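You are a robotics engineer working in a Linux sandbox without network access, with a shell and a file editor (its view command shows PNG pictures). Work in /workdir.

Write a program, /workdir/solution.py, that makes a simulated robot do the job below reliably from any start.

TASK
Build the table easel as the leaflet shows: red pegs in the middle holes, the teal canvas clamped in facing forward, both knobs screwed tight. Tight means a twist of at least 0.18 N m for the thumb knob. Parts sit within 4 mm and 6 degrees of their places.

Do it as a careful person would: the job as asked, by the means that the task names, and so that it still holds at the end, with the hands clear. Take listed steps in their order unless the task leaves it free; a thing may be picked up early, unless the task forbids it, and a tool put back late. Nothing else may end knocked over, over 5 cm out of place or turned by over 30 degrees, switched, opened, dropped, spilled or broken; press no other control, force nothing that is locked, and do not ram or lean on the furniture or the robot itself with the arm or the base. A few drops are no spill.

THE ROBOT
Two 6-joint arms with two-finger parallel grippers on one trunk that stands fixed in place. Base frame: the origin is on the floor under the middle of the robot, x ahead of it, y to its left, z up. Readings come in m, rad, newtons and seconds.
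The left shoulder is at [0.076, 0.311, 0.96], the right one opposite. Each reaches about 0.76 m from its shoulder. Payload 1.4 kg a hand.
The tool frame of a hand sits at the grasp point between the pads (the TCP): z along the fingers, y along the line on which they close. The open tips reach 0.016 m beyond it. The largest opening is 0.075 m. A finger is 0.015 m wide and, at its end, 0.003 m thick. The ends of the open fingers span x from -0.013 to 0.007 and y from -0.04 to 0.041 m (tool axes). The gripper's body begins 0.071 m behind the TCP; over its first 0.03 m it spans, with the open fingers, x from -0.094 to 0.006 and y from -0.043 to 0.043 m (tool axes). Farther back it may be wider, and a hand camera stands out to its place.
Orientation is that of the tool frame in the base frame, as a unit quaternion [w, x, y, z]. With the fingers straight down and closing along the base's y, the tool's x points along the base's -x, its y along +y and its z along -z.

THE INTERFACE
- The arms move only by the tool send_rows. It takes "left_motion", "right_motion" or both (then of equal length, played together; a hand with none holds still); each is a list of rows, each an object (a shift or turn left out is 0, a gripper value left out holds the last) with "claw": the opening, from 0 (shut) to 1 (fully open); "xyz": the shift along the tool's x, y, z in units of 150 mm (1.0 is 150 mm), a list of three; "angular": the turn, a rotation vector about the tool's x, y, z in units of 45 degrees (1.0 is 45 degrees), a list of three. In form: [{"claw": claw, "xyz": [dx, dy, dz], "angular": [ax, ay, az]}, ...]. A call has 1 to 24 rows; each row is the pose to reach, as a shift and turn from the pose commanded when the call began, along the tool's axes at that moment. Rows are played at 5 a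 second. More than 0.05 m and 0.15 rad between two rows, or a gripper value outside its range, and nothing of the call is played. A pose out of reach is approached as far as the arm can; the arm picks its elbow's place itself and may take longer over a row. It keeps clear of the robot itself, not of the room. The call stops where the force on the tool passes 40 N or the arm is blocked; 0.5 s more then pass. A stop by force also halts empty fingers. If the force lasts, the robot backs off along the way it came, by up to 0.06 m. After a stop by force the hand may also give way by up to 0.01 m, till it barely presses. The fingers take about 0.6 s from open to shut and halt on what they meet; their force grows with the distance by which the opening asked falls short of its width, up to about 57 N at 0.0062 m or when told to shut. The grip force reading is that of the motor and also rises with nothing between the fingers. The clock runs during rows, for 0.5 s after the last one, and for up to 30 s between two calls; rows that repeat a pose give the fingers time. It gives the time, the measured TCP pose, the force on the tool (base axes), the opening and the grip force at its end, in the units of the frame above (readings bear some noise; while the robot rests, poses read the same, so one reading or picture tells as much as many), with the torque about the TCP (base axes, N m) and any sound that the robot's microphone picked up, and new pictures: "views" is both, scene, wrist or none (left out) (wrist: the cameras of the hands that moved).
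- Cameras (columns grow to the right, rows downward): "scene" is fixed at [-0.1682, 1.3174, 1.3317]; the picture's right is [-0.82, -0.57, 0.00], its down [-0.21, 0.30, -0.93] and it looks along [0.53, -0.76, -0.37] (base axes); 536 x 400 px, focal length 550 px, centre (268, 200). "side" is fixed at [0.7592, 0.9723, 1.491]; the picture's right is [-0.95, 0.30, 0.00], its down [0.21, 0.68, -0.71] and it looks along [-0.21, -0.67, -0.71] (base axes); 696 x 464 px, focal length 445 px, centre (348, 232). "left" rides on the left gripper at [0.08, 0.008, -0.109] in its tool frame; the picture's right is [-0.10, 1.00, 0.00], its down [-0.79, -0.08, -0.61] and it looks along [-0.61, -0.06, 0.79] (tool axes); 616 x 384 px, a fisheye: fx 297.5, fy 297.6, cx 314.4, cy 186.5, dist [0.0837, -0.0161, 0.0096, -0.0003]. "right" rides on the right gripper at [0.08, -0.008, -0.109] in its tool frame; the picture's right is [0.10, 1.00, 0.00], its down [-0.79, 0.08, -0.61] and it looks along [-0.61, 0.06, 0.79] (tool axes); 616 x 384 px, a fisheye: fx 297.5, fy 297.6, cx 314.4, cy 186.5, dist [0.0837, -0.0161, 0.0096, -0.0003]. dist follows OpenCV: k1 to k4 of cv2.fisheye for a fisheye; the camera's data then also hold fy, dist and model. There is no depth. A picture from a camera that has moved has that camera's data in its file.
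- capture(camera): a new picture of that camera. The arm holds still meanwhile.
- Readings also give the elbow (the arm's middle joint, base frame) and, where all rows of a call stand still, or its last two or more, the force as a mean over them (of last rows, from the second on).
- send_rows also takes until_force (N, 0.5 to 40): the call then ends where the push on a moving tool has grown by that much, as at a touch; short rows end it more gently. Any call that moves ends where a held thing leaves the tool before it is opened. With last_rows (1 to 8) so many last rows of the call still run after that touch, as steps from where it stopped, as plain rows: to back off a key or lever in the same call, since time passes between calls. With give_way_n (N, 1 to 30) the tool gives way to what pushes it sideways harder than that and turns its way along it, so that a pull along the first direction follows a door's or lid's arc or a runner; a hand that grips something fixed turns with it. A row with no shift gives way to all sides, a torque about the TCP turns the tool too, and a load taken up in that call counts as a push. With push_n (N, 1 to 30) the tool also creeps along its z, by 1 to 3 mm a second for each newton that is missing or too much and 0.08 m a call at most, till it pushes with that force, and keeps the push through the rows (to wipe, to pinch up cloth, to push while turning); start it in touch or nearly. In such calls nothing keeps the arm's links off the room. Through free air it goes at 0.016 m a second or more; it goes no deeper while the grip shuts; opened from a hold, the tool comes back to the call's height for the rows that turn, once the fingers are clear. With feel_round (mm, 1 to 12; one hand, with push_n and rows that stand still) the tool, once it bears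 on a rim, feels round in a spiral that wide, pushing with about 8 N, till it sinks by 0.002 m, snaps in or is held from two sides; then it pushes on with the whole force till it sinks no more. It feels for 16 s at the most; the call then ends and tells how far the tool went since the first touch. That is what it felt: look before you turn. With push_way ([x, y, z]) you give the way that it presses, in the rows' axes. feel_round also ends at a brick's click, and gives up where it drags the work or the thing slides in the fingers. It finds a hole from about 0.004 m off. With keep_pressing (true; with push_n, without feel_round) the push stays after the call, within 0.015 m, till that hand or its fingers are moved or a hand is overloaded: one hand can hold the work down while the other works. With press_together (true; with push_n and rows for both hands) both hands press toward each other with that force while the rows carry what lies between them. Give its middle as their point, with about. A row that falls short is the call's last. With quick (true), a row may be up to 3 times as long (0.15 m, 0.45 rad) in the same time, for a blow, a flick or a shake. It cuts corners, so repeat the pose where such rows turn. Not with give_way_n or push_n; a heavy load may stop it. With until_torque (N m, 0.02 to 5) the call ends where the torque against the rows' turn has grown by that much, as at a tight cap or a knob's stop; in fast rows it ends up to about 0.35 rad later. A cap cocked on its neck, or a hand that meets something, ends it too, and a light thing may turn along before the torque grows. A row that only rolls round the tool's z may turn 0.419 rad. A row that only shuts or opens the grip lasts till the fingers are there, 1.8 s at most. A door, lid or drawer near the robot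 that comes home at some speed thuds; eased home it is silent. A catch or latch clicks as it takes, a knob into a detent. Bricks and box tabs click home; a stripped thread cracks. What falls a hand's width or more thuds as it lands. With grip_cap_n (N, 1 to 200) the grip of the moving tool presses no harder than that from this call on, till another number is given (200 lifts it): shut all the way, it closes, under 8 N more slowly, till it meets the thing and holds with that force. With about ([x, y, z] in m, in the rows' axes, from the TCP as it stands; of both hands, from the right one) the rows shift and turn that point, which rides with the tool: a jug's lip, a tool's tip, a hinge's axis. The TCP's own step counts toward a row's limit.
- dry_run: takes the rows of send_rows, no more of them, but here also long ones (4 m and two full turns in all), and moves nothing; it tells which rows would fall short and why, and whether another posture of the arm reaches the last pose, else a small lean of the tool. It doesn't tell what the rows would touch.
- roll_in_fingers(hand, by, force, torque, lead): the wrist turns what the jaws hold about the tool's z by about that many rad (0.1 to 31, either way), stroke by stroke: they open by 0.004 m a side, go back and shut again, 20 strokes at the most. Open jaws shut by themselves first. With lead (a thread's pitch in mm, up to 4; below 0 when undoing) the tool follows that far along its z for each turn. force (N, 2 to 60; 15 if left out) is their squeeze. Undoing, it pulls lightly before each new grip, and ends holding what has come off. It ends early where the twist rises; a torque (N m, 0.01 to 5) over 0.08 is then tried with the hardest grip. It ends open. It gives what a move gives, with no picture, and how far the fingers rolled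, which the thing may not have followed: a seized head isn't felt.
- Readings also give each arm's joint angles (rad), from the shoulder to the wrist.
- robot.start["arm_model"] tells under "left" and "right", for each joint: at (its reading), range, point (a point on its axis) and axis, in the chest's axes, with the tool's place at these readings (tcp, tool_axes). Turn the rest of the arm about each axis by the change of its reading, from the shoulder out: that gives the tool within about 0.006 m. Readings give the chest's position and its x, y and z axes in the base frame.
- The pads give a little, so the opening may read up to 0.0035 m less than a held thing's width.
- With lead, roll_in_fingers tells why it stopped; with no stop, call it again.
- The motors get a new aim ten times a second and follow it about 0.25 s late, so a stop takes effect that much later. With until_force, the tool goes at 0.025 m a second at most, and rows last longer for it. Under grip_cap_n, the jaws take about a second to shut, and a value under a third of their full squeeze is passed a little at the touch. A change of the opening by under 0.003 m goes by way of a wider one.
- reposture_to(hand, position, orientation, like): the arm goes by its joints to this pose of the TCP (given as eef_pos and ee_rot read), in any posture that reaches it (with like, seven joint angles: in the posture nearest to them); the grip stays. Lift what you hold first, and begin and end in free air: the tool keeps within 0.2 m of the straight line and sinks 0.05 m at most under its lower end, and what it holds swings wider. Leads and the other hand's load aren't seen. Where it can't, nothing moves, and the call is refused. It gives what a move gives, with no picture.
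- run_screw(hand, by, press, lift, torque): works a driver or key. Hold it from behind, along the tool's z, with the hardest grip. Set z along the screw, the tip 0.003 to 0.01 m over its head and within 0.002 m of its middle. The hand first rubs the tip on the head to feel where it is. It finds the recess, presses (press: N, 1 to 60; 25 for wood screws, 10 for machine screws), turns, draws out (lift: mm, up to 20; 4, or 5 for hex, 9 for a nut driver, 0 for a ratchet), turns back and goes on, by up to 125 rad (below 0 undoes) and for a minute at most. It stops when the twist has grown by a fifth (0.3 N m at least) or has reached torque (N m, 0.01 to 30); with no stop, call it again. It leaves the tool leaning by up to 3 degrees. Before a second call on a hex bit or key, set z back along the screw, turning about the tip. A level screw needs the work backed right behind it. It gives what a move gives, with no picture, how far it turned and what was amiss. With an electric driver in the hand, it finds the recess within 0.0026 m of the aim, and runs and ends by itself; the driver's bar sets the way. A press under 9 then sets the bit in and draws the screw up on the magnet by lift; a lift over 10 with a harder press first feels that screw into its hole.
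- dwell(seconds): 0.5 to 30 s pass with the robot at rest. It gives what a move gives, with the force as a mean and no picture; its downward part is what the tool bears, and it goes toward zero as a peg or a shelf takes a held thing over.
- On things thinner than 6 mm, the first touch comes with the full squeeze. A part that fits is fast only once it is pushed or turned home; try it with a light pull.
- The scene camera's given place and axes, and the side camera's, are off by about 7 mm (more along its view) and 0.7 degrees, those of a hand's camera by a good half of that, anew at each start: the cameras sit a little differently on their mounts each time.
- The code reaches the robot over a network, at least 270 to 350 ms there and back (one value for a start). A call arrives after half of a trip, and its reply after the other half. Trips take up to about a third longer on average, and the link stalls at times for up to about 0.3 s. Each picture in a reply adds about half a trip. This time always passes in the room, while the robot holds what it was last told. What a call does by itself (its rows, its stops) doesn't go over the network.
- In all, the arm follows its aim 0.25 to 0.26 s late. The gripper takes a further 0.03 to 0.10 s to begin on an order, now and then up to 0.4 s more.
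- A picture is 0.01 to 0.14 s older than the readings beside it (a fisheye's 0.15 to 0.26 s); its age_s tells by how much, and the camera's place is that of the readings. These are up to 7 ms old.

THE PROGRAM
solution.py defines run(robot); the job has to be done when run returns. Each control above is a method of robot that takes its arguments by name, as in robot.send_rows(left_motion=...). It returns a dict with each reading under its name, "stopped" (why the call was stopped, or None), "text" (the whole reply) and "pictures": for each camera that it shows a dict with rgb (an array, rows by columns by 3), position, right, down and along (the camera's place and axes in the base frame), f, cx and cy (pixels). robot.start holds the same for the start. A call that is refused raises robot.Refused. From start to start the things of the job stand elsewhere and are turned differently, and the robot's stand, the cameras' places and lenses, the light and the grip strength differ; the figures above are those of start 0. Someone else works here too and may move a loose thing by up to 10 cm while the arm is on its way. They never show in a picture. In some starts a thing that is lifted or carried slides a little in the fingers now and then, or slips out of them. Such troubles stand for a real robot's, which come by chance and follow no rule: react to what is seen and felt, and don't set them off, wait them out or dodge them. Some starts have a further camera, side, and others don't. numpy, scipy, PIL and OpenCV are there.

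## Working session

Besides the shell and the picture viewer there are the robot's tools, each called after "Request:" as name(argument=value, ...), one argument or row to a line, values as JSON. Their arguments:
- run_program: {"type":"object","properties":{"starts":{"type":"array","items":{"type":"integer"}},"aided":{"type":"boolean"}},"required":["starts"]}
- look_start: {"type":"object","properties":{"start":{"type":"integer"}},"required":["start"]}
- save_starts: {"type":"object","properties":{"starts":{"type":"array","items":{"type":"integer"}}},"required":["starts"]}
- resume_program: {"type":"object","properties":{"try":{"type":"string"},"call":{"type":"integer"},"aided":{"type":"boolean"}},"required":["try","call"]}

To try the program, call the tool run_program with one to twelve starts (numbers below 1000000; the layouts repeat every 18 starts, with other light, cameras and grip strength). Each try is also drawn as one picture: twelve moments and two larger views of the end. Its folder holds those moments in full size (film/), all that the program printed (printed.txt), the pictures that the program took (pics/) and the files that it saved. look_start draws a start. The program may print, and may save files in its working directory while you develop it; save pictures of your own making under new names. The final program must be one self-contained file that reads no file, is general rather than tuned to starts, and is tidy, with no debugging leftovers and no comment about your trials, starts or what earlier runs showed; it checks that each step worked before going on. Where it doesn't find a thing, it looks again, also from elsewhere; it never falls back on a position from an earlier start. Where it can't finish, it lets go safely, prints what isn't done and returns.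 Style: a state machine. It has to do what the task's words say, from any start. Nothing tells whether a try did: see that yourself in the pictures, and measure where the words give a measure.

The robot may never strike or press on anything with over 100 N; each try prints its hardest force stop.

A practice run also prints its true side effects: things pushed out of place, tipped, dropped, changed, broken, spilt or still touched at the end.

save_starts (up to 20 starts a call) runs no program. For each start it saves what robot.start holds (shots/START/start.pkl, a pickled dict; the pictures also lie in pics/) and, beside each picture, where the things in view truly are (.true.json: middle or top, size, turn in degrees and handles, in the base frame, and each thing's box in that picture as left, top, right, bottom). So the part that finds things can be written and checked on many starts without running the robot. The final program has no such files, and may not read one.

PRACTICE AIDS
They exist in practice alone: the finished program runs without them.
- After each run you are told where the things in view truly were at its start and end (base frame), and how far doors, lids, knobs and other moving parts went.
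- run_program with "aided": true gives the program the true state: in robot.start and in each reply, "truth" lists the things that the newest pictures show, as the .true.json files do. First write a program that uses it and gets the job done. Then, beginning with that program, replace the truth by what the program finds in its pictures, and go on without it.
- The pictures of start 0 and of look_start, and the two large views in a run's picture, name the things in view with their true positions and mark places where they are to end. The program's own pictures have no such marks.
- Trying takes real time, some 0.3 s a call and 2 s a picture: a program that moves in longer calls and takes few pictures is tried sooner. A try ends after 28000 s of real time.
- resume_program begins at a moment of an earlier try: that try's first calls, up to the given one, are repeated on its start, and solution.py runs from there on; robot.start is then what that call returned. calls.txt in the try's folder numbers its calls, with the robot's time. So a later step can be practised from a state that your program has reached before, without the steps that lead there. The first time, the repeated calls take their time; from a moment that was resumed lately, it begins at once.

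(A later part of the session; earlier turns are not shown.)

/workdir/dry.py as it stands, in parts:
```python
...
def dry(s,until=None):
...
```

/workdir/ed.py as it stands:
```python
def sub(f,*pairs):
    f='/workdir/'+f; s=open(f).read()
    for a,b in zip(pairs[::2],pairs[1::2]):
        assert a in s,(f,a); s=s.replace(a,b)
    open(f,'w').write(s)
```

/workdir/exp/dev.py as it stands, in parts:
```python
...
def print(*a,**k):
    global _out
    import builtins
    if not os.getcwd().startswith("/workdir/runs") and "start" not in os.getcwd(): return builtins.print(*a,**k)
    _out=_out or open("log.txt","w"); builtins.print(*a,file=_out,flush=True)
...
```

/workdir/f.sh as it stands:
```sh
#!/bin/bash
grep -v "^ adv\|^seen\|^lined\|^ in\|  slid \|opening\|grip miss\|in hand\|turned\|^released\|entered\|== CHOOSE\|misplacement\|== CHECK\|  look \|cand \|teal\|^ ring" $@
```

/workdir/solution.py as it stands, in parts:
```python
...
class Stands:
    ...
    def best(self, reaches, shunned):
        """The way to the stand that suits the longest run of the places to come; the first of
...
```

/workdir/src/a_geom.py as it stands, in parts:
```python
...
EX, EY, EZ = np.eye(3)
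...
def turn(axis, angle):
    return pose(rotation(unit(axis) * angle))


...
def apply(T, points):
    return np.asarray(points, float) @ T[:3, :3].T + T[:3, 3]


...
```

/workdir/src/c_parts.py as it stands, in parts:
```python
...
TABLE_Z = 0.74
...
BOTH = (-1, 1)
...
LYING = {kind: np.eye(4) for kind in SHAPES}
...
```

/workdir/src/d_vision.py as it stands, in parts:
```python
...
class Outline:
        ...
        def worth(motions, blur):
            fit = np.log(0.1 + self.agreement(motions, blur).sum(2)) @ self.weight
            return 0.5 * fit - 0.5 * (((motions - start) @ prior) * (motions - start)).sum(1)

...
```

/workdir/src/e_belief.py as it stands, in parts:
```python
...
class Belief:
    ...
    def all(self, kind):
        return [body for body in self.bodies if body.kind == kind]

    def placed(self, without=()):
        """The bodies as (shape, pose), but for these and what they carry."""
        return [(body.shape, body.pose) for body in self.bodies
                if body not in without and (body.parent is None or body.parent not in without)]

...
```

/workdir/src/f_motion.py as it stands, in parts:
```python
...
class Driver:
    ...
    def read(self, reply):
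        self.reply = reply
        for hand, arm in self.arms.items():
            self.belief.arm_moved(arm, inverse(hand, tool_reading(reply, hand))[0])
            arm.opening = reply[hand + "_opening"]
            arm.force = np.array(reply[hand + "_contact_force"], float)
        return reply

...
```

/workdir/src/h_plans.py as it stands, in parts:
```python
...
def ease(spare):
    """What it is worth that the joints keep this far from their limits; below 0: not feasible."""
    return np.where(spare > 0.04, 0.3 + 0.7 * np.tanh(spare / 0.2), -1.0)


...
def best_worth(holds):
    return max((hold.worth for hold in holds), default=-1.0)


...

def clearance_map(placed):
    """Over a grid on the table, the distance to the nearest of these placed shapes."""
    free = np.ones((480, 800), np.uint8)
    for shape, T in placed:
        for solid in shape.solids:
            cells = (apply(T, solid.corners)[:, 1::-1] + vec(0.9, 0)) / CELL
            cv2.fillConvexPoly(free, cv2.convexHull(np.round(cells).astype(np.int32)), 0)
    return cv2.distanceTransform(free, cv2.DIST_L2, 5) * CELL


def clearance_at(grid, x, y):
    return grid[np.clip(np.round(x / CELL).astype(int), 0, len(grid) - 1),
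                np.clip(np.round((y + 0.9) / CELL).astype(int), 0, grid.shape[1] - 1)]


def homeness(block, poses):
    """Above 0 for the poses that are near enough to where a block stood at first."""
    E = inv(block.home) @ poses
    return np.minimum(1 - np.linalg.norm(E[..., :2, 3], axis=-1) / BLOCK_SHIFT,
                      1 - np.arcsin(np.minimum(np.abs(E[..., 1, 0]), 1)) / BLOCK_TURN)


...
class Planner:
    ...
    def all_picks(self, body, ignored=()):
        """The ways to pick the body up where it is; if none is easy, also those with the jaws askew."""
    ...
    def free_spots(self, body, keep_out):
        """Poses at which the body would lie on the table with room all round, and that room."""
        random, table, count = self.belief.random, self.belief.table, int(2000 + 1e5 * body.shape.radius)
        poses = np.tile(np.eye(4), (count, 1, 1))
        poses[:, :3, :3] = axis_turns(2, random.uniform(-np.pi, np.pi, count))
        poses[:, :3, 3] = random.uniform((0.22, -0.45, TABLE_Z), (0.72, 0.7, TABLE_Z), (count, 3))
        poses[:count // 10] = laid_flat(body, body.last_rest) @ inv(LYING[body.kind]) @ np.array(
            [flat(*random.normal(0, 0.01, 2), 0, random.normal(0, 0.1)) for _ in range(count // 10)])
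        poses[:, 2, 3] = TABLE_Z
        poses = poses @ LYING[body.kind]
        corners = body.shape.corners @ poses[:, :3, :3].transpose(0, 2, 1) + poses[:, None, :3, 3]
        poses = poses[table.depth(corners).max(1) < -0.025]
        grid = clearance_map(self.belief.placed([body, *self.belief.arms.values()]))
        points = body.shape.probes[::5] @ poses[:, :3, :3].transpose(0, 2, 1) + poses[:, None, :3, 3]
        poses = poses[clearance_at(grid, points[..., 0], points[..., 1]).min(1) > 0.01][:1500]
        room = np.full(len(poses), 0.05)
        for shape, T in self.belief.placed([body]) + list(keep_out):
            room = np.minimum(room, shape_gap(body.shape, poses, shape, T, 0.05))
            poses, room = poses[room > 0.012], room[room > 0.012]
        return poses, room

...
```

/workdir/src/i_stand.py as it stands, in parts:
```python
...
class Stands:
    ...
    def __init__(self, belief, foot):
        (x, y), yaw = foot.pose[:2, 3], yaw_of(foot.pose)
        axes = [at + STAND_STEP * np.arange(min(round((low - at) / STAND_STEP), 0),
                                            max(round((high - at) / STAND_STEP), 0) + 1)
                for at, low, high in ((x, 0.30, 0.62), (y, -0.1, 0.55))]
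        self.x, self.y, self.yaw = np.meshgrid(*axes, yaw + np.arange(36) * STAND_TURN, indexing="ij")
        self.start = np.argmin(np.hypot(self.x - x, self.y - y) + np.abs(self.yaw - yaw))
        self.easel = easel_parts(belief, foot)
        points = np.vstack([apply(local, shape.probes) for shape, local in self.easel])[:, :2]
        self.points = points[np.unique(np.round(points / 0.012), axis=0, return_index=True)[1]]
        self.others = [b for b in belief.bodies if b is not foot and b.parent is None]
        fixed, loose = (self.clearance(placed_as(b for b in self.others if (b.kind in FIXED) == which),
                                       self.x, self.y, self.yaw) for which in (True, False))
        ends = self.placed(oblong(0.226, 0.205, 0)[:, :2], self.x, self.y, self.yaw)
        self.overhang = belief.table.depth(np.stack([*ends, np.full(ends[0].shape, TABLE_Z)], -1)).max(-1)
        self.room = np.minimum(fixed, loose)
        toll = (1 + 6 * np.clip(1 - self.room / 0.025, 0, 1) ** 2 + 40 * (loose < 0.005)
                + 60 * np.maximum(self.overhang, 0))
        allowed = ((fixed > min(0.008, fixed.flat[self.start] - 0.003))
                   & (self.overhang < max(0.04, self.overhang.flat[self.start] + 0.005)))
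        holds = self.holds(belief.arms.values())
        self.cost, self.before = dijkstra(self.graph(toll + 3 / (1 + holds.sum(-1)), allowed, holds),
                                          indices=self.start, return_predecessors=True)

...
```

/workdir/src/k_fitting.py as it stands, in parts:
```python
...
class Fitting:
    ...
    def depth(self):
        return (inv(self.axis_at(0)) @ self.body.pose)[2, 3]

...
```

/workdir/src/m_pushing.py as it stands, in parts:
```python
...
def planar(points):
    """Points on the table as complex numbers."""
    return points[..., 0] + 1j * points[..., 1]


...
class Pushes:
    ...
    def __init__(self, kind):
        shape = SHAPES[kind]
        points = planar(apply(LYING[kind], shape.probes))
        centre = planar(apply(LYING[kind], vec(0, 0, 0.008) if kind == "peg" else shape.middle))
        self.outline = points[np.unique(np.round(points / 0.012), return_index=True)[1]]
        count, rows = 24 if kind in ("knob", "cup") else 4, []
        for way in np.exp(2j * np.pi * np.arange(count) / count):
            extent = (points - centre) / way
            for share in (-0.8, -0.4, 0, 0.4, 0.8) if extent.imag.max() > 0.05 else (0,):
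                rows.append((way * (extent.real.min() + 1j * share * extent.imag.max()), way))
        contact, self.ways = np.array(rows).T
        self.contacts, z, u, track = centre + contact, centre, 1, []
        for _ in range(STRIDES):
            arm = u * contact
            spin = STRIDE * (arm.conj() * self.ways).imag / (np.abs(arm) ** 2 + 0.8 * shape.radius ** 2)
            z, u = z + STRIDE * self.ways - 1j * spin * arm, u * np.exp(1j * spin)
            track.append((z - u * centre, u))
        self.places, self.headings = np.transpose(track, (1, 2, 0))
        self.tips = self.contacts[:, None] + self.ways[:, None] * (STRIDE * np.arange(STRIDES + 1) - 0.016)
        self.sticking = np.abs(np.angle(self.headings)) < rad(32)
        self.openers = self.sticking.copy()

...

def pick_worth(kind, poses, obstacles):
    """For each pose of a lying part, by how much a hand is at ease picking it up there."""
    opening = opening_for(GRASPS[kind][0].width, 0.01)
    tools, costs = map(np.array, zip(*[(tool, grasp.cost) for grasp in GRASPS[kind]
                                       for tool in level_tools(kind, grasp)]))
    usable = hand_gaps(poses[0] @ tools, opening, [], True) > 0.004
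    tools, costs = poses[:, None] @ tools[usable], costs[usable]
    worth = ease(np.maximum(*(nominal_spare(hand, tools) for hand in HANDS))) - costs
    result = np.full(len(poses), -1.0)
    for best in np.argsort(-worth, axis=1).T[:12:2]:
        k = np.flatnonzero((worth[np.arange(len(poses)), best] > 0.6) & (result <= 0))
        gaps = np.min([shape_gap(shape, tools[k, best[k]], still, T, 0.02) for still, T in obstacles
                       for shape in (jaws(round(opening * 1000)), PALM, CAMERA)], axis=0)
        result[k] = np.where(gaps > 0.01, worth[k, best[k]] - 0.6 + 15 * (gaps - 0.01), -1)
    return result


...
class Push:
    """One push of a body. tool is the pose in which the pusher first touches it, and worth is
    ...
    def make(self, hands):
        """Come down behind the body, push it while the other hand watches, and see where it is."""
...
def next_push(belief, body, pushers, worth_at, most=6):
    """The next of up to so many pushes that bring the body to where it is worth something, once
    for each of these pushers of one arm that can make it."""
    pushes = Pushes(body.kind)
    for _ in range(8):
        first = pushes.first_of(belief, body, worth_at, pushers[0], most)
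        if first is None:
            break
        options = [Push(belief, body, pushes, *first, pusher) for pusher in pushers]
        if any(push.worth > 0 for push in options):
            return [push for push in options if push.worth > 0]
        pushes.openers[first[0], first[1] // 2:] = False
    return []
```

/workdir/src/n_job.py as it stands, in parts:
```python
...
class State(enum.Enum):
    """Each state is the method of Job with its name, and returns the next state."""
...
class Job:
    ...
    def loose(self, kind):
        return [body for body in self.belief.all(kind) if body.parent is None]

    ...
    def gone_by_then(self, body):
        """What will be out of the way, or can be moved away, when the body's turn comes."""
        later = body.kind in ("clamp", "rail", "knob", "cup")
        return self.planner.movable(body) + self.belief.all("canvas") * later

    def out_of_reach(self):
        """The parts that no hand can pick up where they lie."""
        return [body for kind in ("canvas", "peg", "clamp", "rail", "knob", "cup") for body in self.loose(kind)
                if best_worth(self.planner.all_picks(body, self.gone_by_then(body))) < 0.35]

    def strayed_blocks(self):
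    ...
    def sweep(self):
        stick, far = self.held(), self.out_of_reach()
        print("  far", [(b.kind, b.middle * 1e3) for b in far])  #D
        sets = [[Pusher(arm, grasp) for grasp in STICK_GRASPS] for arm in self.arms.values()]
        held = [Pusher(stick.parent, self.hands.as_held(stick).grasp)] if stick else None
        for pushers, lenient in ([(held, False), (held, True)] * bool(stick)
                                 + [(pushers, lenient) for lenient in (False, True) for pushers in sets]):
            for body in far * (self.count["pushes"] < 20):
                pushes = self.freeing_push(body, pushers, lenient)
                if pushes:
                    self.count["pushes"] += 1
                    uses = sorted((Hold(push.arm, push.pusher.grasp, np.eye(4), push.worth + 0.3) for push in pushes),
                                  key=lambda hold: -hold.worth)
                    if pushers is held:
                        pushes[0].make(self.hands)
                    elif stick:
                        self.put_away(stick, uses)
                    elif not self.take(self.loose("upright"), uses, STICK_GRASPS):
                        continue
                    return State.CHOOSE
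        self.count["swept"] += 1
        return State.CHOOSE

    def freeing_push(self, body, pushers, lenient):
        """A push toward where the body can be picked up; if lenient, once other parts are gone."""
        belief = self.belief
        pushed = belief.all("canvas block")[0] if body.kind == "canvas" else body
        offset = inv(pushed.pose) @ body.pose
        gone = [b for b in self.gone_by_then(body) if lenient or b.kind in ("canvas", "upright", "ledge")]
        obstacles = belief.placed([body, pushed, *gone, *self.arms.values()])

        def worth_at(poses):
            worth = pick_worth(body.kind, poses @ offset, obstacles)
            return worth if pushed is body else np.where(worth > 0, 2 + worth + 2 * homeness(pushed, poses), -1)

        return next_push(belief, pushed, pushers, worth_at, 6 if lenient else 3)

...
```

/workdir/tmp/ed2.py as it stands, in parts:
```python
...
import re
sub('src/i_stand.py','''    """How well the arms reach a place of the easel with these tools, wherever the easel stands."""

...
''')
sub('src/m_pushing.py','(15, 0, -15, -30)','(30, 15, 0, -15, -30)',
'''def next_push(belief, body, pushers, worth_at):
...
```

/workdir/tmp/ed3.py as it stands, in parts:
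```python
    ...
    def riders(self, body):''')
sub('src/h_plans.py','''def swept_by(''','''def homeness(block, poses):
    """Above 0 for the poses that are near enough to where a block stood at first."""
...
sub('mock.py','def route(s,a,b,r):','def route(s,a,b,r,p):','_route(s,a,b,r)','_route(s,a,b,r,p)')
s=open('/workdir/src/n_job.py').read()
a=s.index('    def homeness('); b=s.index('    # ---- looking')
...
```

```bash
cd /workdir; export OMP_NUM_THREADS=1 OPENBLAS_NUM_THREADS=1; cp -r src old/src8; PYTHONPATH=. python3 - <<'E'
from ed import sub
sub('src/n_job.py','''        """The parts that no hand can pick up where they lie."""
        return [body for kind in ("canvas", "peg", "clamp", "rail", "knob", "cup") for body in self.loose(kind)
                if best_worth(self.planner.all_picks(body, self.gone_by_then(body))) < 0.35]
''','''        """The parts that no hand can pick up where they lie; for those being pushed, at ease."""
        return [body for kind in ("canvas", "peg", "clamp", "rail", "knob", "cup") for body in self.loose(kind)
                if best_worth(self.planner.all_picks(body, self.gone_by_then(body)))
                < (0.6 if 0 < self.count["pushes", body] < 6 else 0.35)]
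''',
'''                if pushes:
                    self.count["pushes"] += 1
''','''                if pushes:
                    self.count["pushes"] += 1
''',
'''                    if pushers is held:
                        pushes[0].make(self.hands)
''','''                    if pushers is held:
                        self.count["pushes", body] += 1
                        pushes[0].make(self.hands)
''',
'''        obstacles = belief.placed([body, pushed, *gone, *self.arms.values()])

''','''        obstacles = belief.placed([body, pushed, *gone, *self.arms.values()])
        if pushed is body and not lenient:
            obstacles += [(block.shape, block.pose @ turn(EZ, s * SKEWS[-1]))
                          for block in belief.all("canvas block") for s in BOTH]

''',
'''            worth = pick_worth(body.kind, poses @ offset, obstacles)
            return worth if pushed is body else np.where(worth > 0, 2 + worth + 2 * homeness(pushed, poses), -1)
''','''            worth = pick_worth(body.kind, poses @ offset, obstacles, 0.01 if pushed is body else 0.004)
            return worth if pushed is body else np.where(worth > 0, 2 + worth + 2 * homeness(pushed, poses), -1)
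''')
sub('src/m_pushing.py','def pick_worth(kind, poses, obstacles):','def pick_worth(kind, poses, obstacles, least_gap):',
'np.where(gaps > 0.01, worth[k, best[k]] - 0.6 + 15 * (gaps - 0.01), -1)','np.where(gaps > least_gap, worth[k, best[k]] - 0.6 + 15 * (gaps - least_gap), -1)',
'''        options = [Push(belief, body, pushes, *first, pusher) for pusher in pushers]
''','''        stride = min(first[1], 2) if "block" in body.kind else first[1]
        options = [Push(belief, body, pushes, first[0], stride, pusher) for pusher in pushers]
''')
E
cat > t18.py <<'E'
exec(open('/workdir/dry.py').read().split("if __name__")[0])
np.set_printoptions(precision=1,suppress=True,linewidth=200,formatter={'float':lambda x:'%6.1f'%x})
import resource
for s in sys.argv[1:]:
    J=dry(int(s),lambda j,s:s is State.FETCH)
    print('maxrss',resource.getrusage(0).ru_maxrss/1e3,[homeness(b,b.pose) for b in J.belief.all('canvas block')])
E
python3 t18.py 14 7 > tmp/o14 & python3 t18.py 9 10 > tmp/o9; wait; cat tmp/o14 tmp/o9 | ./f.sh | cut -c1-150 | grep -v "== SW"
```

```text
== SURVEY upright 0 call 2 t 7 cpu 3
  far [('canvas', array([ 756.0,  113.0,  797.0]))]
   plan canvas block 1 [11  7] to 713 130 -129 worth 2.37
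  take upright 1.45 left 59 skew 0 
  far [('canvas', array([ 756.0,  113.0,  797.0]))]
   plan canvas block 1 [11  7] to 713 130 -129 worth 2.37
   route 3 3.3 s [  30.0   11.5]
  push canvas block left [  -9.7    2.2    0.0] 30 [ 756.0  113.0  753.0] []
  pushed [ 739.4  121.3  753.0] off [   0.0    0.0    0.0    0.0    0.0    0.0] [] [   0.0   -0.0   -0.0    0.0    0.0    0.0]
  far [('canvas', array([ 739.4,  121.3,  797.0]))]
   plan canvas block 1 [11  4] to 715 138 -129 worth 2.25
  push canvas block left [  -9.2    3.8    0.0] 30 [ 739.4  121.3  753.0] []
  pushed [ 724.5  132.2  753.0] off [   0.0    0.0    0.0    0.0    0.0    0.0] [] [   0.0   -0.0   -0.0    0.0    0.0    0.0]
  far []
== PUT_DOWN upright 0 call 24 t 77 cpu 17
   route 4 2.1 s [  13.3   30.0]
== FETCH upright 0 call 33 t 102 cpu 22
maxrss 566.356 [np.float64(0.1421464714352163)]
== SURVEY upright 0 call 2 t 7 cpu 23
  far [('canvas', array([ 767.0,  116.0,  797.0]))]
   plan canvas block 1 [11  5] to 734 130 -122 worth 2.76
  take upright 1.42 left 54 skew 0 
  far [('canvas', array([ 767.0,  116.0,  797.0]))]
   plan canvas block 1 [11  5] to 734 130 -122 worth 2.76
   route 4 1.5 s [  30.0   11.5]
  push canvas block left [  -9.8    2.1    0.0] 30 [ 767.0  116.0  753.0] []
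  pushed [ 750.3  124.0  753.0] off [   0.0    0.0    0.0    0.0    0.0    0.0] [] [  -0.0   -0.0   -0.0    0.0    0.0    0.0]
  far [('canvas', array([ 750.3,  124.0,  797.0]))]
   plan canvas block 1 [10  3] to 720 141 -121 worth 2.11
  push canvas block left [  -9.3    3.7    0.0] 30 [ 750.3  124.0  753.0] []
  pushed [ 727.7  136.6  753.0] off [   0.0    0.0    0.0    0.0    0.0    0.0] [] [  -0.0   -0.0   -0.0    0.0    0.0    0.0]
  far []
== PUT_DOWN upright 0 call 24 t 74 cpu 34
   route 5 1.7 s [  13.3   15.8]
== FETCH upright 0 call 33 t 101 cpu 39
maxrss 566.356 [np.float64(-0.0326092872812449)]
== SURVEY upright 0 call 2 t 7 cpu 3
  far [('knob', array([ 725.0,   26.0,  750.0]))]
   plan knob 3 [4 7] to 685 -219 -164 worth 0.45
  take upright 1.00 left 59 skew 0 [ 385.3  275.4  747.0]
  far [('knob', array([ 725.0,   26.0,  750.0]))]
   plan knob 3 [18  9] to 694 312 -164 worth 0.52
  take upright 1.38 left 55 skew 0 
  far [('knob', array([ 725.0,   26.0,  750.0]))]
   plan knob 3 [18  8] to 697 312 -164 worth 0.54
  push knob left [  -2.8    9.6    0.0] 90 [ 725.0   26.0  750.0] []
  pushed [ 700.2  112.5  750.0] off [   0.0    0.0    0.0    0.0    0.0    0.0] [] [  -0.0   -0.0   -0.0    0.0    0.0    0.0]
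  far []
== PUT_DOWN upright 0 call 29 t 87 cpu 26
== FETCH upright 0 call 37 t 112 cpu 29
maxrss 550.06 [np.float64(1.0)]
== SURVEY upright 0 call 2 t 7 cpu 29
  far []
== FETCH upright 0 call 2 t 7 cpu 33
maxrss 550.06 [np.float64(1.0)]
```

```bash
cd /workdir; export OMP_NUM_THREADS=1 OPENBLAS_NUM_THREADS=1; cat > t18.py <<'E'
import resource
rss=lambda:resource.getrusage(0).ru_maxrss/1e3
import numpy; print(rss()); import cv2; print(rss()); import scipy.ndimage, scipy.spatial, scipy.sparse; print(rss())
exec(open('/workdir/dry.py').read().split("if __name__")[0])
print(rss())
np.set_printoptions(precision=1,suppress=True,linewidth=200,formatter={'float':lambda x:'%6.1f'%x})
import tracemalloc
def wrap_(o,n):
    f=getattr(o,n) if o else globals()[n]
    def g(*a,**k):
        r=rss(); x=f(*a,**k)
        if rss()>r+10: print('RSS',n,r,rss())
        return x
    setattr(o,n,g) if o else globals().__setitem__(n,g)
for o,n in ((Pushes,'first_of'),(None,'pick_worth'),(None,'shape_gap'),(Planner,'free_spots'),(Planner,'stopover'),(Planner,'all_picks'),(Stands,'__init__'),(Stands,'holds'),(Stands,'graph'),(Reach,'__init__'),(Room,'gaps'),(None,'fitting_tools'),(None,'best_vantages'),(None,'can_hold')): wrap_(o,n)
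for s in sys.argv[1:]:
    J=dry(int(s),lambda j,s:s is State.FETCH and j.place.kind=='peg')
E
python3 t18.py 14 | grep -v "^=="| ./f.sh | cut -c1-150; cat src/b_shapes.py | sed -n 60,151p
```

```text
28.372
43.948
80.196
96.0
RSS shape_gap 107.7 121.828
RSS gaps 107.472 121.828
RSS all_picks 100.84 121.828
RSS shape_gap 121.828 132.936
RSS gaps 121.828 132.936
RSS all_picks 121.828 132.936
  far [('canvas', array([ 756.0,  113.0,  797.0]))]
   plan canvas block 1 [11  7] to 713 130 -129 worth 2.37
  take upright 1.45 left 59 skew 0 
  far [('canvas', array([ 756.0,  113.0,  797.0]))]
   plan canvas block 1 [11  7] to 713 130 -129 worth 2.37
   route 3 3.9 s [  30.0   11.5]
  push canvas block left [  -9.7    2.2    0.0] 30 [ 756.0  113.0  753.0] []
  pushed [ 739.4  121.3  753.0] off [   0.0    0.0    0.0    0.0    0.0    0.0] [] [   0.0   -0.0   -0.0    0.0    0.0    0.0]
  far [('canvas', array([ 739.4,  121.3,  797.0]))]
   plan canvas block 1 [11  4] to 715 138 -129 worth 2.25
  push canvas block left [  -9.2    3.8    0.0] 30 [ 739.4  121.3  753.0] []
  pushed [ 724.5  132.2  753.0] off [   0.0    0.0    0.0    0.0    0.0    0.0] [] [   0.0   -0.0   -0.0    0.0    0.0    0.0]
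  far []
RSS free_spots 132.936 566.348
RSS stopover 132.936 566.348
   route 4 1.6 s [  13.3   30.0]
  fetch upright 0.96 False
  take upright 0.86 left 5 skew 0 
  fetch upright -1.00 False
   way 2 [ 523.0  236.0] -168 2 []
  slide left 20 2 of 2
   route 5 4.4 s [  19.9    6.1]
  easel at [  -0.6    0.2    0.0    0.0    0.0   -0.2]
  fetch upright 0.88 True
  take upright 0.97 left 19 skew 0 
   route 4 2.5 s [   9.9   28.0]
    radius = radius * 2 / (1 + np.cos(np.pi / sides))
    return np.column_stack([x + radius * np.cos(a), y + radius * np.sin(a), np.full(sides, z)])


def turned(*profile):
    """A solid of revolution about z from (radius, z) pairs."""
    return np.vstack([circle(r, z) for r, z in profile])


def oblong(width, depth, z, x=0.0, y=0.0):
    return np.array([(x + a * width / 2, y + b * depth / 2, z)
                     for a, b in ((-1, -1), (1, -1), (1, 1), (-1, 1))])


class Shape:
    """Convex solids, plus the rims of holes as (outline, normal of the face that they lie in).
    Edges below the level plain_above do not show in pictures."""

    def __init__(self, solids, rims=(), crease=rad(25), plain_above=-1.0):
        self.rims, self.plain_above = rims, plain_above
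        self.solids = [Solid(corners) for corners in solids]
        self.corners = np.vstack([s.corners for s in self.solids])
        self.middle = (self.corners.min(0) + self.corners.max(0)) / 2
        self.radius = np.linalg.norm(self.corners - self.middle, axis=1).max()
        lines = [(a, b, n1, n2, n1 @ n2 < np.cos(crease), False)
                 for s in self.solids for a, b, n1, n2 in s.edges]
        for outline, normal in rims:
            lines += [(a, b, normal, unit(outline.mean(0) - (a + b) / 2), True, True)
                      for a, b in zip(outline, np.roll(outline, -1, 0))]
        rows = []
        for a, b, n1, n2, sharp, rim in lines:
            n = max(1, int(round(norm(b - a) / EDGE_STEP)))
            for s in (np.arange(n) + 0.5) / n:
                rows.append(np.r_[a + s * (b - a), unit(b - a), n1, n2, sharp, rim, norm(b - a) / n])
        rows = np.array(rows)
        self.outer = np.ones(len(rows), bool)
        for face, other in ((rows[:, 6:9], rows[:, 9:12]), (rows[:, 9:12], rows[:, 6:9])):
            inward = face * (face * other).sum(1, keepdims=True) - other
            inward /= np.linalg.norm(inward, axis=1, keepdims=True) + 1e-9
            self.outer &= self.depth(rows[:, 0:3] + 2e-5 * face + 3e-4 * inward) > 0
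        self.outer |= rows[:, 13] > 0
        rows = rows[self.outer]
        self.points, self.tangents = rows[:, 0:3], rows[:, 3:6]
        self.normals = rows[:, 6:9], rows[:, 9:12]
        self.sharp, self.rim, self.spacing = rows[:, 12] > 0, rows[:, 13] > 0, rows[:, 14]
        self.lots = np.arange(len(rows)) * 0.6180339887 % 1.0
        self.probes = np.vstack([self.corners, self.points[~self.rim][::3]])
        self.half = self.corners.max(0) - self.middle

    def depth(self, points):
        return np.min([s.depth(points) for s in self.solids], axis=0)

    def gap(self, points, most):
        """How far the points lie outside the shape, up to most."""
        gaps = np.full(points.shape[:-1], most)
        near = (np.abs(points - self.middle) < self.half + most).all(-1)
        if near.any():
            gaps[near] = np.minimum(self.depth(points[near]), most)
        return gaps

    def hides(self, eye, points, grown=0.0):
        hidden = np.zeros(len(points), bool)
        for solid in self.solids:
            hidden |= solid.hides(eye, points, grown)
        return hidden

    def edges_seen_from(self, eye):
        """The edge samples that face the eye: their numbers, where they appear, the way out of
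        the solid there, and whether they lie on its contour."""
        first, second = self.normals
        a, b = (((eye - self.points) * n).sum(1, keepdims=True) for n in self.normals)
        contour = ((a > 0) != (b > 0))[:, 0] & ~self.rim
        k = np.flatnonzero((contour | self.sharp & (a > 0)[:, 0]) & (self.points[:, 2] > self.plain_above))
        first, second, a, b = first[k], second[k], a[k], b[k]
        outward = np.where(((a > 0) != (b > 0)), first * np.abs(b) + second * np.abs(a), first + second)
        outward /= np.linalg.norm(outward, axis=1, keepdims=True)
        return k, self.points[k], np.where(self.rim[k, None], second, outward), contour[k]


def shape_gap(moving, poses, still, T, most):
    """The gap, up to most, between a shape at each of many poses and another shape at T."""
    gaps = np.full(len(poses), most)
    poses = inv(T) @ poses
    R, p = poses[:, :3, :3], poses[:, :3, 3]
    offset = R @ moving.middle + p - still.middle
    near = (np.abs(offset) < still.half + np.abs(R) @ moving.half + most).all(1)
    near &= (np.abs(offset[:, None] @ R)[:, 0] < moving.half + still.half @ np.abs(R) + most).all(1)
    if near.any():
        R, p = R[near], p[near, None]
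        gaps[near] = np.minimum(still.gap(moving.probes @ R.transpose(0, 2, 1) + p, most).min(1),
                                moving.gap((still.probes - p) @ R, most).min(1))
    return gaps
```

```bash
cd /workdir; export OMP_NUM_THREADS=1 OPENBLAS_NUM_THREADS=1; PYTHONPATH=. python3 - <<'E'
from ed import sub
sub('src/h_plans.py','''        poses[:, 2, 3] = TABLE_Z
        poses = poses @ LYING[body.kind]
        corners = body.shape.corners @ poses[:, :3, :3].transpose(0, 2, 1) + poses[:, None, :3, 3]
        poses = poses[table.depth(corners).max(1) < -0.025]
        grid = clearance_map(self.belief.placed([body, *self.belief.arms.values()]))
        points = body.shape.probes[::5] @ poses[:, :3, :3].transpose(0, 2, 1) + poses[:, None, :3, 3]
        poses = poses[clearance_at(grid, points[..., 0], points[..., 1]).min(1) > 0.01][:1500]
''','''        poses[:, 2, 3] = TABLE_Z
        poses = poses @ LYING[body.kind]
        grid = clearance_map(self.belief.placed([body, *self.belief.arms.values()]))
        for point in thinned(body.shape.probes):
            points = poses[:, :3] @ np.r_[point, 1]
            poses = poses[(table.depth(points) < -0.025) & (clearance_at(grid, *points.T[:2]) > 0.01)]
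        poses = poses[:1500]
''',
'''def clearance_map(placed):''','''def thinned(points):
    """One of the points for each small cell of space."""
    return points[np.unique(np.round(points / 0.012), axis=0, return_index=True)[1]]


def clearance_map(placed):''')
sub('src/i_stand.py','''        points = np.vstack([apply(local, shape.probes) for shape, local in self.easel])[:, :2]
        self.points = points[np.unique(np.round(points / 0.012), axis=0, return_index=True)[1]]
''','''        self.points = thinned(np.vstack([apply(local, shape.probes) for shape, local in self.easel])[:, :2])
''')
sub('src/m_pushing.py','''        points = planar(apply(LYING[kind], shape.probes))
''','''        points = planar(apply(LYING[kind], shape.probes))
        self.outline = planar(thinned(apply(LYING[kind], shape.probes)[:, :2]))
''','''        self.outline = points[np.unique(np.round(points / 0.012), return_index=True)[1]]
''','')
E
sed -i "s/j.place.kind=='peg'/j.place.kind=='canvas'/" t18.py; python3 t18.py 14 | grep  "^RSS"| cut -c1-150 & python3 t18.py 0 | grep  "^RSS\|Trou"| cut -c1-150; wait; cat src/ga_finding.py
```

```text
RSS shape_gap 107.744 121.836
RSS gaps 107.488 121.836
RSS all_picks 100.784 121.836
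RSS shape_gap 121.836 132.944
RSS gaps 121.836 132.944
RSS all_picks 121.836 132.944
RSS shape_gap 132.944 165.376
RSS shape_gap 165.376 314.772
RSS free_spots 132.944 314.772
RSS stopover 132.944 314.772
RSS shape_gap 104.952 122.456
RSS gaps 104.952 122.456
RSS all_picks 104.952 122.456
RSS shape_gap 122.456 252.976
RSS shape_gap 252.976 276.908
RSS free_spots 122.456 276.908
RSS stopover 122.456 276.908
Trouble while trying to pick up the next part: no hand can bring the ledge to its place
# ---------------------------------------------------------------- finding things

WHOLE_TABLE = (0.16, 0.94, -0.56, 0.88)
INVENTORY = {"foot": 1, "leaflet": 1, "ledge": 1, "upright": 2, "clamp": 1, "canvas block": 1,
             "canvas": 1, "rail": 1, "peg block": 1, "peg": 2, "knob": 2, "cup": 2}
IN_GROOVE = shift(0, 0, 0.006)
ON_EASEL = vec(0.002, 0.002, 0.003, 0.02, 0.02, 0.015)

# The ways in which a thing may rest, each with the height at which its outline is plainest.
RESTS = {kind: [(LYING[kind], height)] for kind, height in {
    "foot": 0.026, "leaflet": 0.0, "ledge": 0.0135, "upright": 0.0135, "canvas block": 0.0,
    "clamp": 0.0165, "rail": 0.0115, "peg block": 0.025, "peg": 0.007, "knob": 0.014, "cup": 0.02}.items()}
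RESTS["peg"].append((shift(0, 0, 0.026), 0.036))
SEARCH_COLOURS = {**PAINT, **dict.fromkeys(("canvas block", "peg block", "clamp"), ("brown", "maroon"))}


def silhouette(view, camera, placed):
    """The pixels that these placed shapes cover."""
    mask = np.zeros(view.image.shape[:2], np.uint8)
    for shape, T in placed:
        for solid in shape.solids:
            points = apply(inv(camera) @ T, solid.wires)
            points = points[points[:, 2] > 0.005]
            if len(points) > 2:
                cv2.fillConvexPoly(mask, cv2.convexHull(np.round(view.project(points)).astype(np.int32)), 1)
    return cv2.dilate(mask, np.ones((5, 5), np.uint8))


def colour_map(belief, views, cells, colours, see_through=()):
    """How well the pictures show these colours at each cell, where no known thing is in the way."""
    total, weights = np.zeros((2,) + cells.shape[:2], np.float32)
    size, coarse = cells.shape[1::-1], cv2.resize(cells, None, fx=0.25, fy=0.25, interpolation=cv2.INTER_AREA)
    for view in views:
        camera = belief.camera(view)
        seen = apply(inv(camera), coarse)
        pixels = cv2.resize(view.project(seen).astype(np.float32), size)
        known = [(b.shape, b.pose) for b in belief.bodies if b.kind not in see_through]
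        free = 1 - silhouette(view, camera, known + view.hands(belief)).astype(np.float32)
        weight = cv2.resize((view.inside(view.project(seen), 6) / (seen ** 2).sum(2) ** 2).astype(np.float32), size)
        weight *= sample(free, pixels)
        total += weight * sample(view.likeness(colours), pixels)
        weights += weight
    return (total + 0.3) / (weights + 1)


def stencil(kind, rest, height, pixel):
    """A thing's outline from above as a filter: plus inside it, minus round it and in its holes.
    At height 0, only the front edge of its base is meant."""
    shape = SHAPES[kind]
    middle = apply(rest, shape.middle - (height == 0) * (shape.half[1] - 0.01) * EY) * vec(1, 1, 0)
    count = int(norm((rest[:2, :3] @ shape.half)) / pixel) + 7
    steps = np.arange(-count, count + 1) * pixel
    x, y = np.meshgrid(steps, steps, indexing="ij")
    points = apply(inv(rest), np.dstack([x, y, np.full(x.shape, height)]) + middle)
    inside = shape.depth(points) < 0
    for outline, normal in shape.rims:
        if (rest[:3, :3] @ normal)[2] > 0.9:
            inside &= Solid(np.vstack([outline + 0.05 * normal, outline - 0.05 * normal])).depth(points) > 0
    front = points[..., 1] < shape.corners[:, 1].min() + (0.02 if height == 0 else 1)
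    if height == 0:
        inside = front & (np.abs(points - shape.middle) < shape.half)[..., :2].all(-1)
    away = ndimage.distance_transform_edt(~ndimage.binary_fill_holes(inside)) * pixel
    around = ~inside & front & (away < 0.013) & ((away == 0) | (away > 0.0045))
    return np.float32(inside / inside.sum() - around / around.sum()), middle


def candidates(belief, views, kind, region):
    """The poses, likeliest first, at which the pictures' colours suggest such a thing."""
    shape, found = SHAPES[kind], []
    pixel = 0.004 if shape.radius > 0.06 else 0.002
    x, y = (np.arange(4 * int((high - low) / pixel / 4)) * pixel + low for low, high in (region[:2], region[2:]))
    x, y = np.meshgrid(x, y, indexing="ij")
    for rest, height in RESTS[kind]:
        cells = np.dstack([x, y, np.full(x.shape, TABLE_Z + height)])
        shown = colour_map(belief, views, cells, SEARCH_COLOURS[kind], ("peg block",) * (kind == "peg"))
        kernel, middle = stencil(kind, rest, height, pixel)
        count = 1 if kind in ROUND and abs(rest[2, 2]) > 0.9 else 2 * int(max(1.6 * shape.radius / pixel, 12))
        scores, yaws = np.full(x.shape, -1.0), np.zeros(x.shape)
        for yaw in np.arange(count) * 2 * np.pi / count:
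            spin = cv2.getRotationMatrix2D((len(kernel) // 2,) * 2, np.degrees(yaw), 1)
            score = cv2.filter2D(shown, -1, cv2.warpAffine(kernel, spin, kernel.shape))
            yaws[score > scores], scores = yaw, np.maximum(scores, score)
        if belief.table:
            scores[belief.table.depth(cells) > -0.005] = -1
        peaks = (scores > 0.2) & (scores == ndimage.maximum_filter(scores, 2 * int(0.012 / pixel) + 1))
        found += [(scores[i, j], flat(x[i, j], y[i, j], TABLE_Z, yaws[i, j]), shift(*-middle) @ rest)
                  for i, j in np.argwhere(peaks)]
    return sorted(found, key=lambda item: -item[0])


def rest_doubt(kind, T):
    tilt = 0.05 if kind == "leaflet" or kind == "peg" and T[2, 2] > 0.9 else 0.001
    size = SHAPES[kind].radius
    return vec(0.002 + 0.02 * size, 0.002 + 0.02 * size, 0.0002 + tilt / 30, tilt, tilt, 0.0018 / size + 0.02)


def best_views(belief, views, kind, T, count):
    """The views that show most of such a thing at T."""
    def lines(view):
        camera = belief.camera(view)
        outline = Outline(view, camera, SHAPES[kind], T, T[:3, 3], belief.scenery(view), [])
        return outline.weight.sum()
    return sorted(views, key=lines, reverse=True)[:count]


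def support(belief, views, kind, T, doubt):
    """How many lines of such a thing's outline at T the views bear out, and how many it has."""
    body = belief.suppose(kind, T, doubt)
    fits = [belief.fit(view, body) for view in views]
    return sum(fit.evidence for fit in fits), sum(fit.lines for fit in fits)


def find(belief, views, kind, region=WHOLE_TABLE):
    """The pose of one more thing of this kind that the views show on the table, or None."""
    if kind == "canvas":
        return find_canvas(belief, views)
    best, options = (0.0, None), candidates(belief, views, kind, region)[:4]
    for yaws in ([0], [-0.35, -0.17, 0.17, 0.35]):
        for score, spot, rest in options if best[1] is None else []:
            if score > 0.7 * options[0][0]:
                telling = best_views(belief, views, kind, spot @ rest, 3)
                flips = kind in ("foot", "ledge", "upright", "clamp") or kind == "peg" and rest[2, 2] < 0.9
                for yaw, flip in itertools.product(yaws, (0, np.pi)[:1 + flips]):
                    T = spot @ turn(EZ, yaw + flip) @ rest
                    evidence, lines = support(belief, telling, kind, T, rest_doubt(kind, T))
                    quality = evidence / (lines + 3)
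                    print("   cand", kind, "%.2f %.2f %d" % (score, quality, lines), T[:3, 3] * 1e3, np.degrees(yaw_of(T)).round())  #D
                    best = max(best, (quality * score ** 0.5 * (quality > 0.45), T), key=lambda item: item[0])
    return best[1]


def find_on_easel(belief, views, place, depths):
    """The pose at which the views show a part on its way into this place, or None."""
    seat, best = belief.foot.pose @ place.local, (FAIR_FIT, None)
    for depth in depths:
        T = seat @ shift(0, 0, depth)
        evidence, lines = support(belief, views, place.kind, T, ON_EASEL)
        print("   on easel", place.kind, "%.0f %.2f %d" % (depth * 1e3, evidence / (lines + 3), lines))  #D
        best = max(best, (evidence / (lines + 3), T), key=lambda item: item[0])
    return best[1]


def learn_from(belief, views, body):
    for view in views:
        fit = belief.fit(view, body)
        if fit.good:
            belief.learn(fit)


def settle_on(belief, views, kind, T):
    """Add a thing at about T, and learn from all the views that show it."""
    order = best_views(belief, views, kind, T, len(views))
    learn_from(belief, order, belief.add(kind, T, rest_doubt(kind, T)))


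def find_again(belief, views, body, region, place=None):
    """Put a lost body where the views show it: at this place of the easel, if one is given, or
    on the table. Tells whether they do."""
    with belief.lacking([body] + belief.riders(body)):
        depths = np.linspace(0, place.entry, 2 + int(place.entry / 0.006)) if place else []
        on_easel = place and find_on_easel(belief, views, place, depths)
        T = find(belief, views, body.kind, region) if on_easel is None else on_easel
    if T is None:
        return False
    if on_easel is None:
        belief.put(body, None, T, rest_doubt(body.kind, T))
    else:
        belief.put(body, belief.foot, T, ON_EASEL)
    learn_from(belief, best_views(belief, views, body.kind, T, len(views)), body)
    return True


def find_first_foot(belief, views):
    """Find the foot before the arms' errors are known: in the one picture that shows it best."""
    scores = [(candidates(belief, [view], "foot", (0.2, 0.9, -0.3, 0.7)) + [(0,)])[0][0] for view in views]
    for k in np.argsort(scores)[::-1][:3]:
        T = find(belief, [views[k]], "foot")
        if T is not None:
            settle_on(belief, [views[k]], "foot", T)
            foot = belief.foot
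            belief.loosen(foot, (0.02, 0.02, 0, 0, 0, 0.06))
            learn_from(belief, [views[k]] + [views[j] for j in np.argsort(scores)[::-1] if j != k], foot)
            return foot
    return None


def find_canvas(belief, views):
    """The canvas stands in its block's groove; its teal face tells which way round."""
    best = 0.15, None
    x, z = np.meshgrid(np.linspace(-0.06, 0.06, 24), np.linspace(0.03, 0.09, 12))
    for block in belief.all("canvas block"):
        for T in (block.pose @ IN_GROOVE, block.pose @ turn(EZ, np.pi) @ IN_GROOVE):
            face = apply(T, np.dstack([x, np.full(x.shape, -0.008), z]))
            facing = [view for view in views if apply(inv(T), belief.camera(view)[:3, 3])[1] < -0.03]
            teal = colour_map(belief, facing, face, ("teal",), ("canvas block",)).mean() * bool(facing)
            print("   teal", teal)  #D
            best = max(best, (teal, T), key=lambda item: item[0])
    return best[1]


def take_stock(belief, views):
    """Find in the views what is still missing of the inventory; tells which kinds remain missing."""
    if not belief.all("foot") and not find_first_foot(belief, views):
        return list(INVENTORY)
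    belief.table = table_outline(belief, views)
    for kind, count in INVENTORY.items():
        for _ in range(count - len(belief.all(kind))):
            T = find(belief, views, kind)
            if T is not None:
                settle_on(belief, views, kind, T)
    return [kind for kind, count in INVENTORY.items() if len(belief.all(kind)) < count]
```

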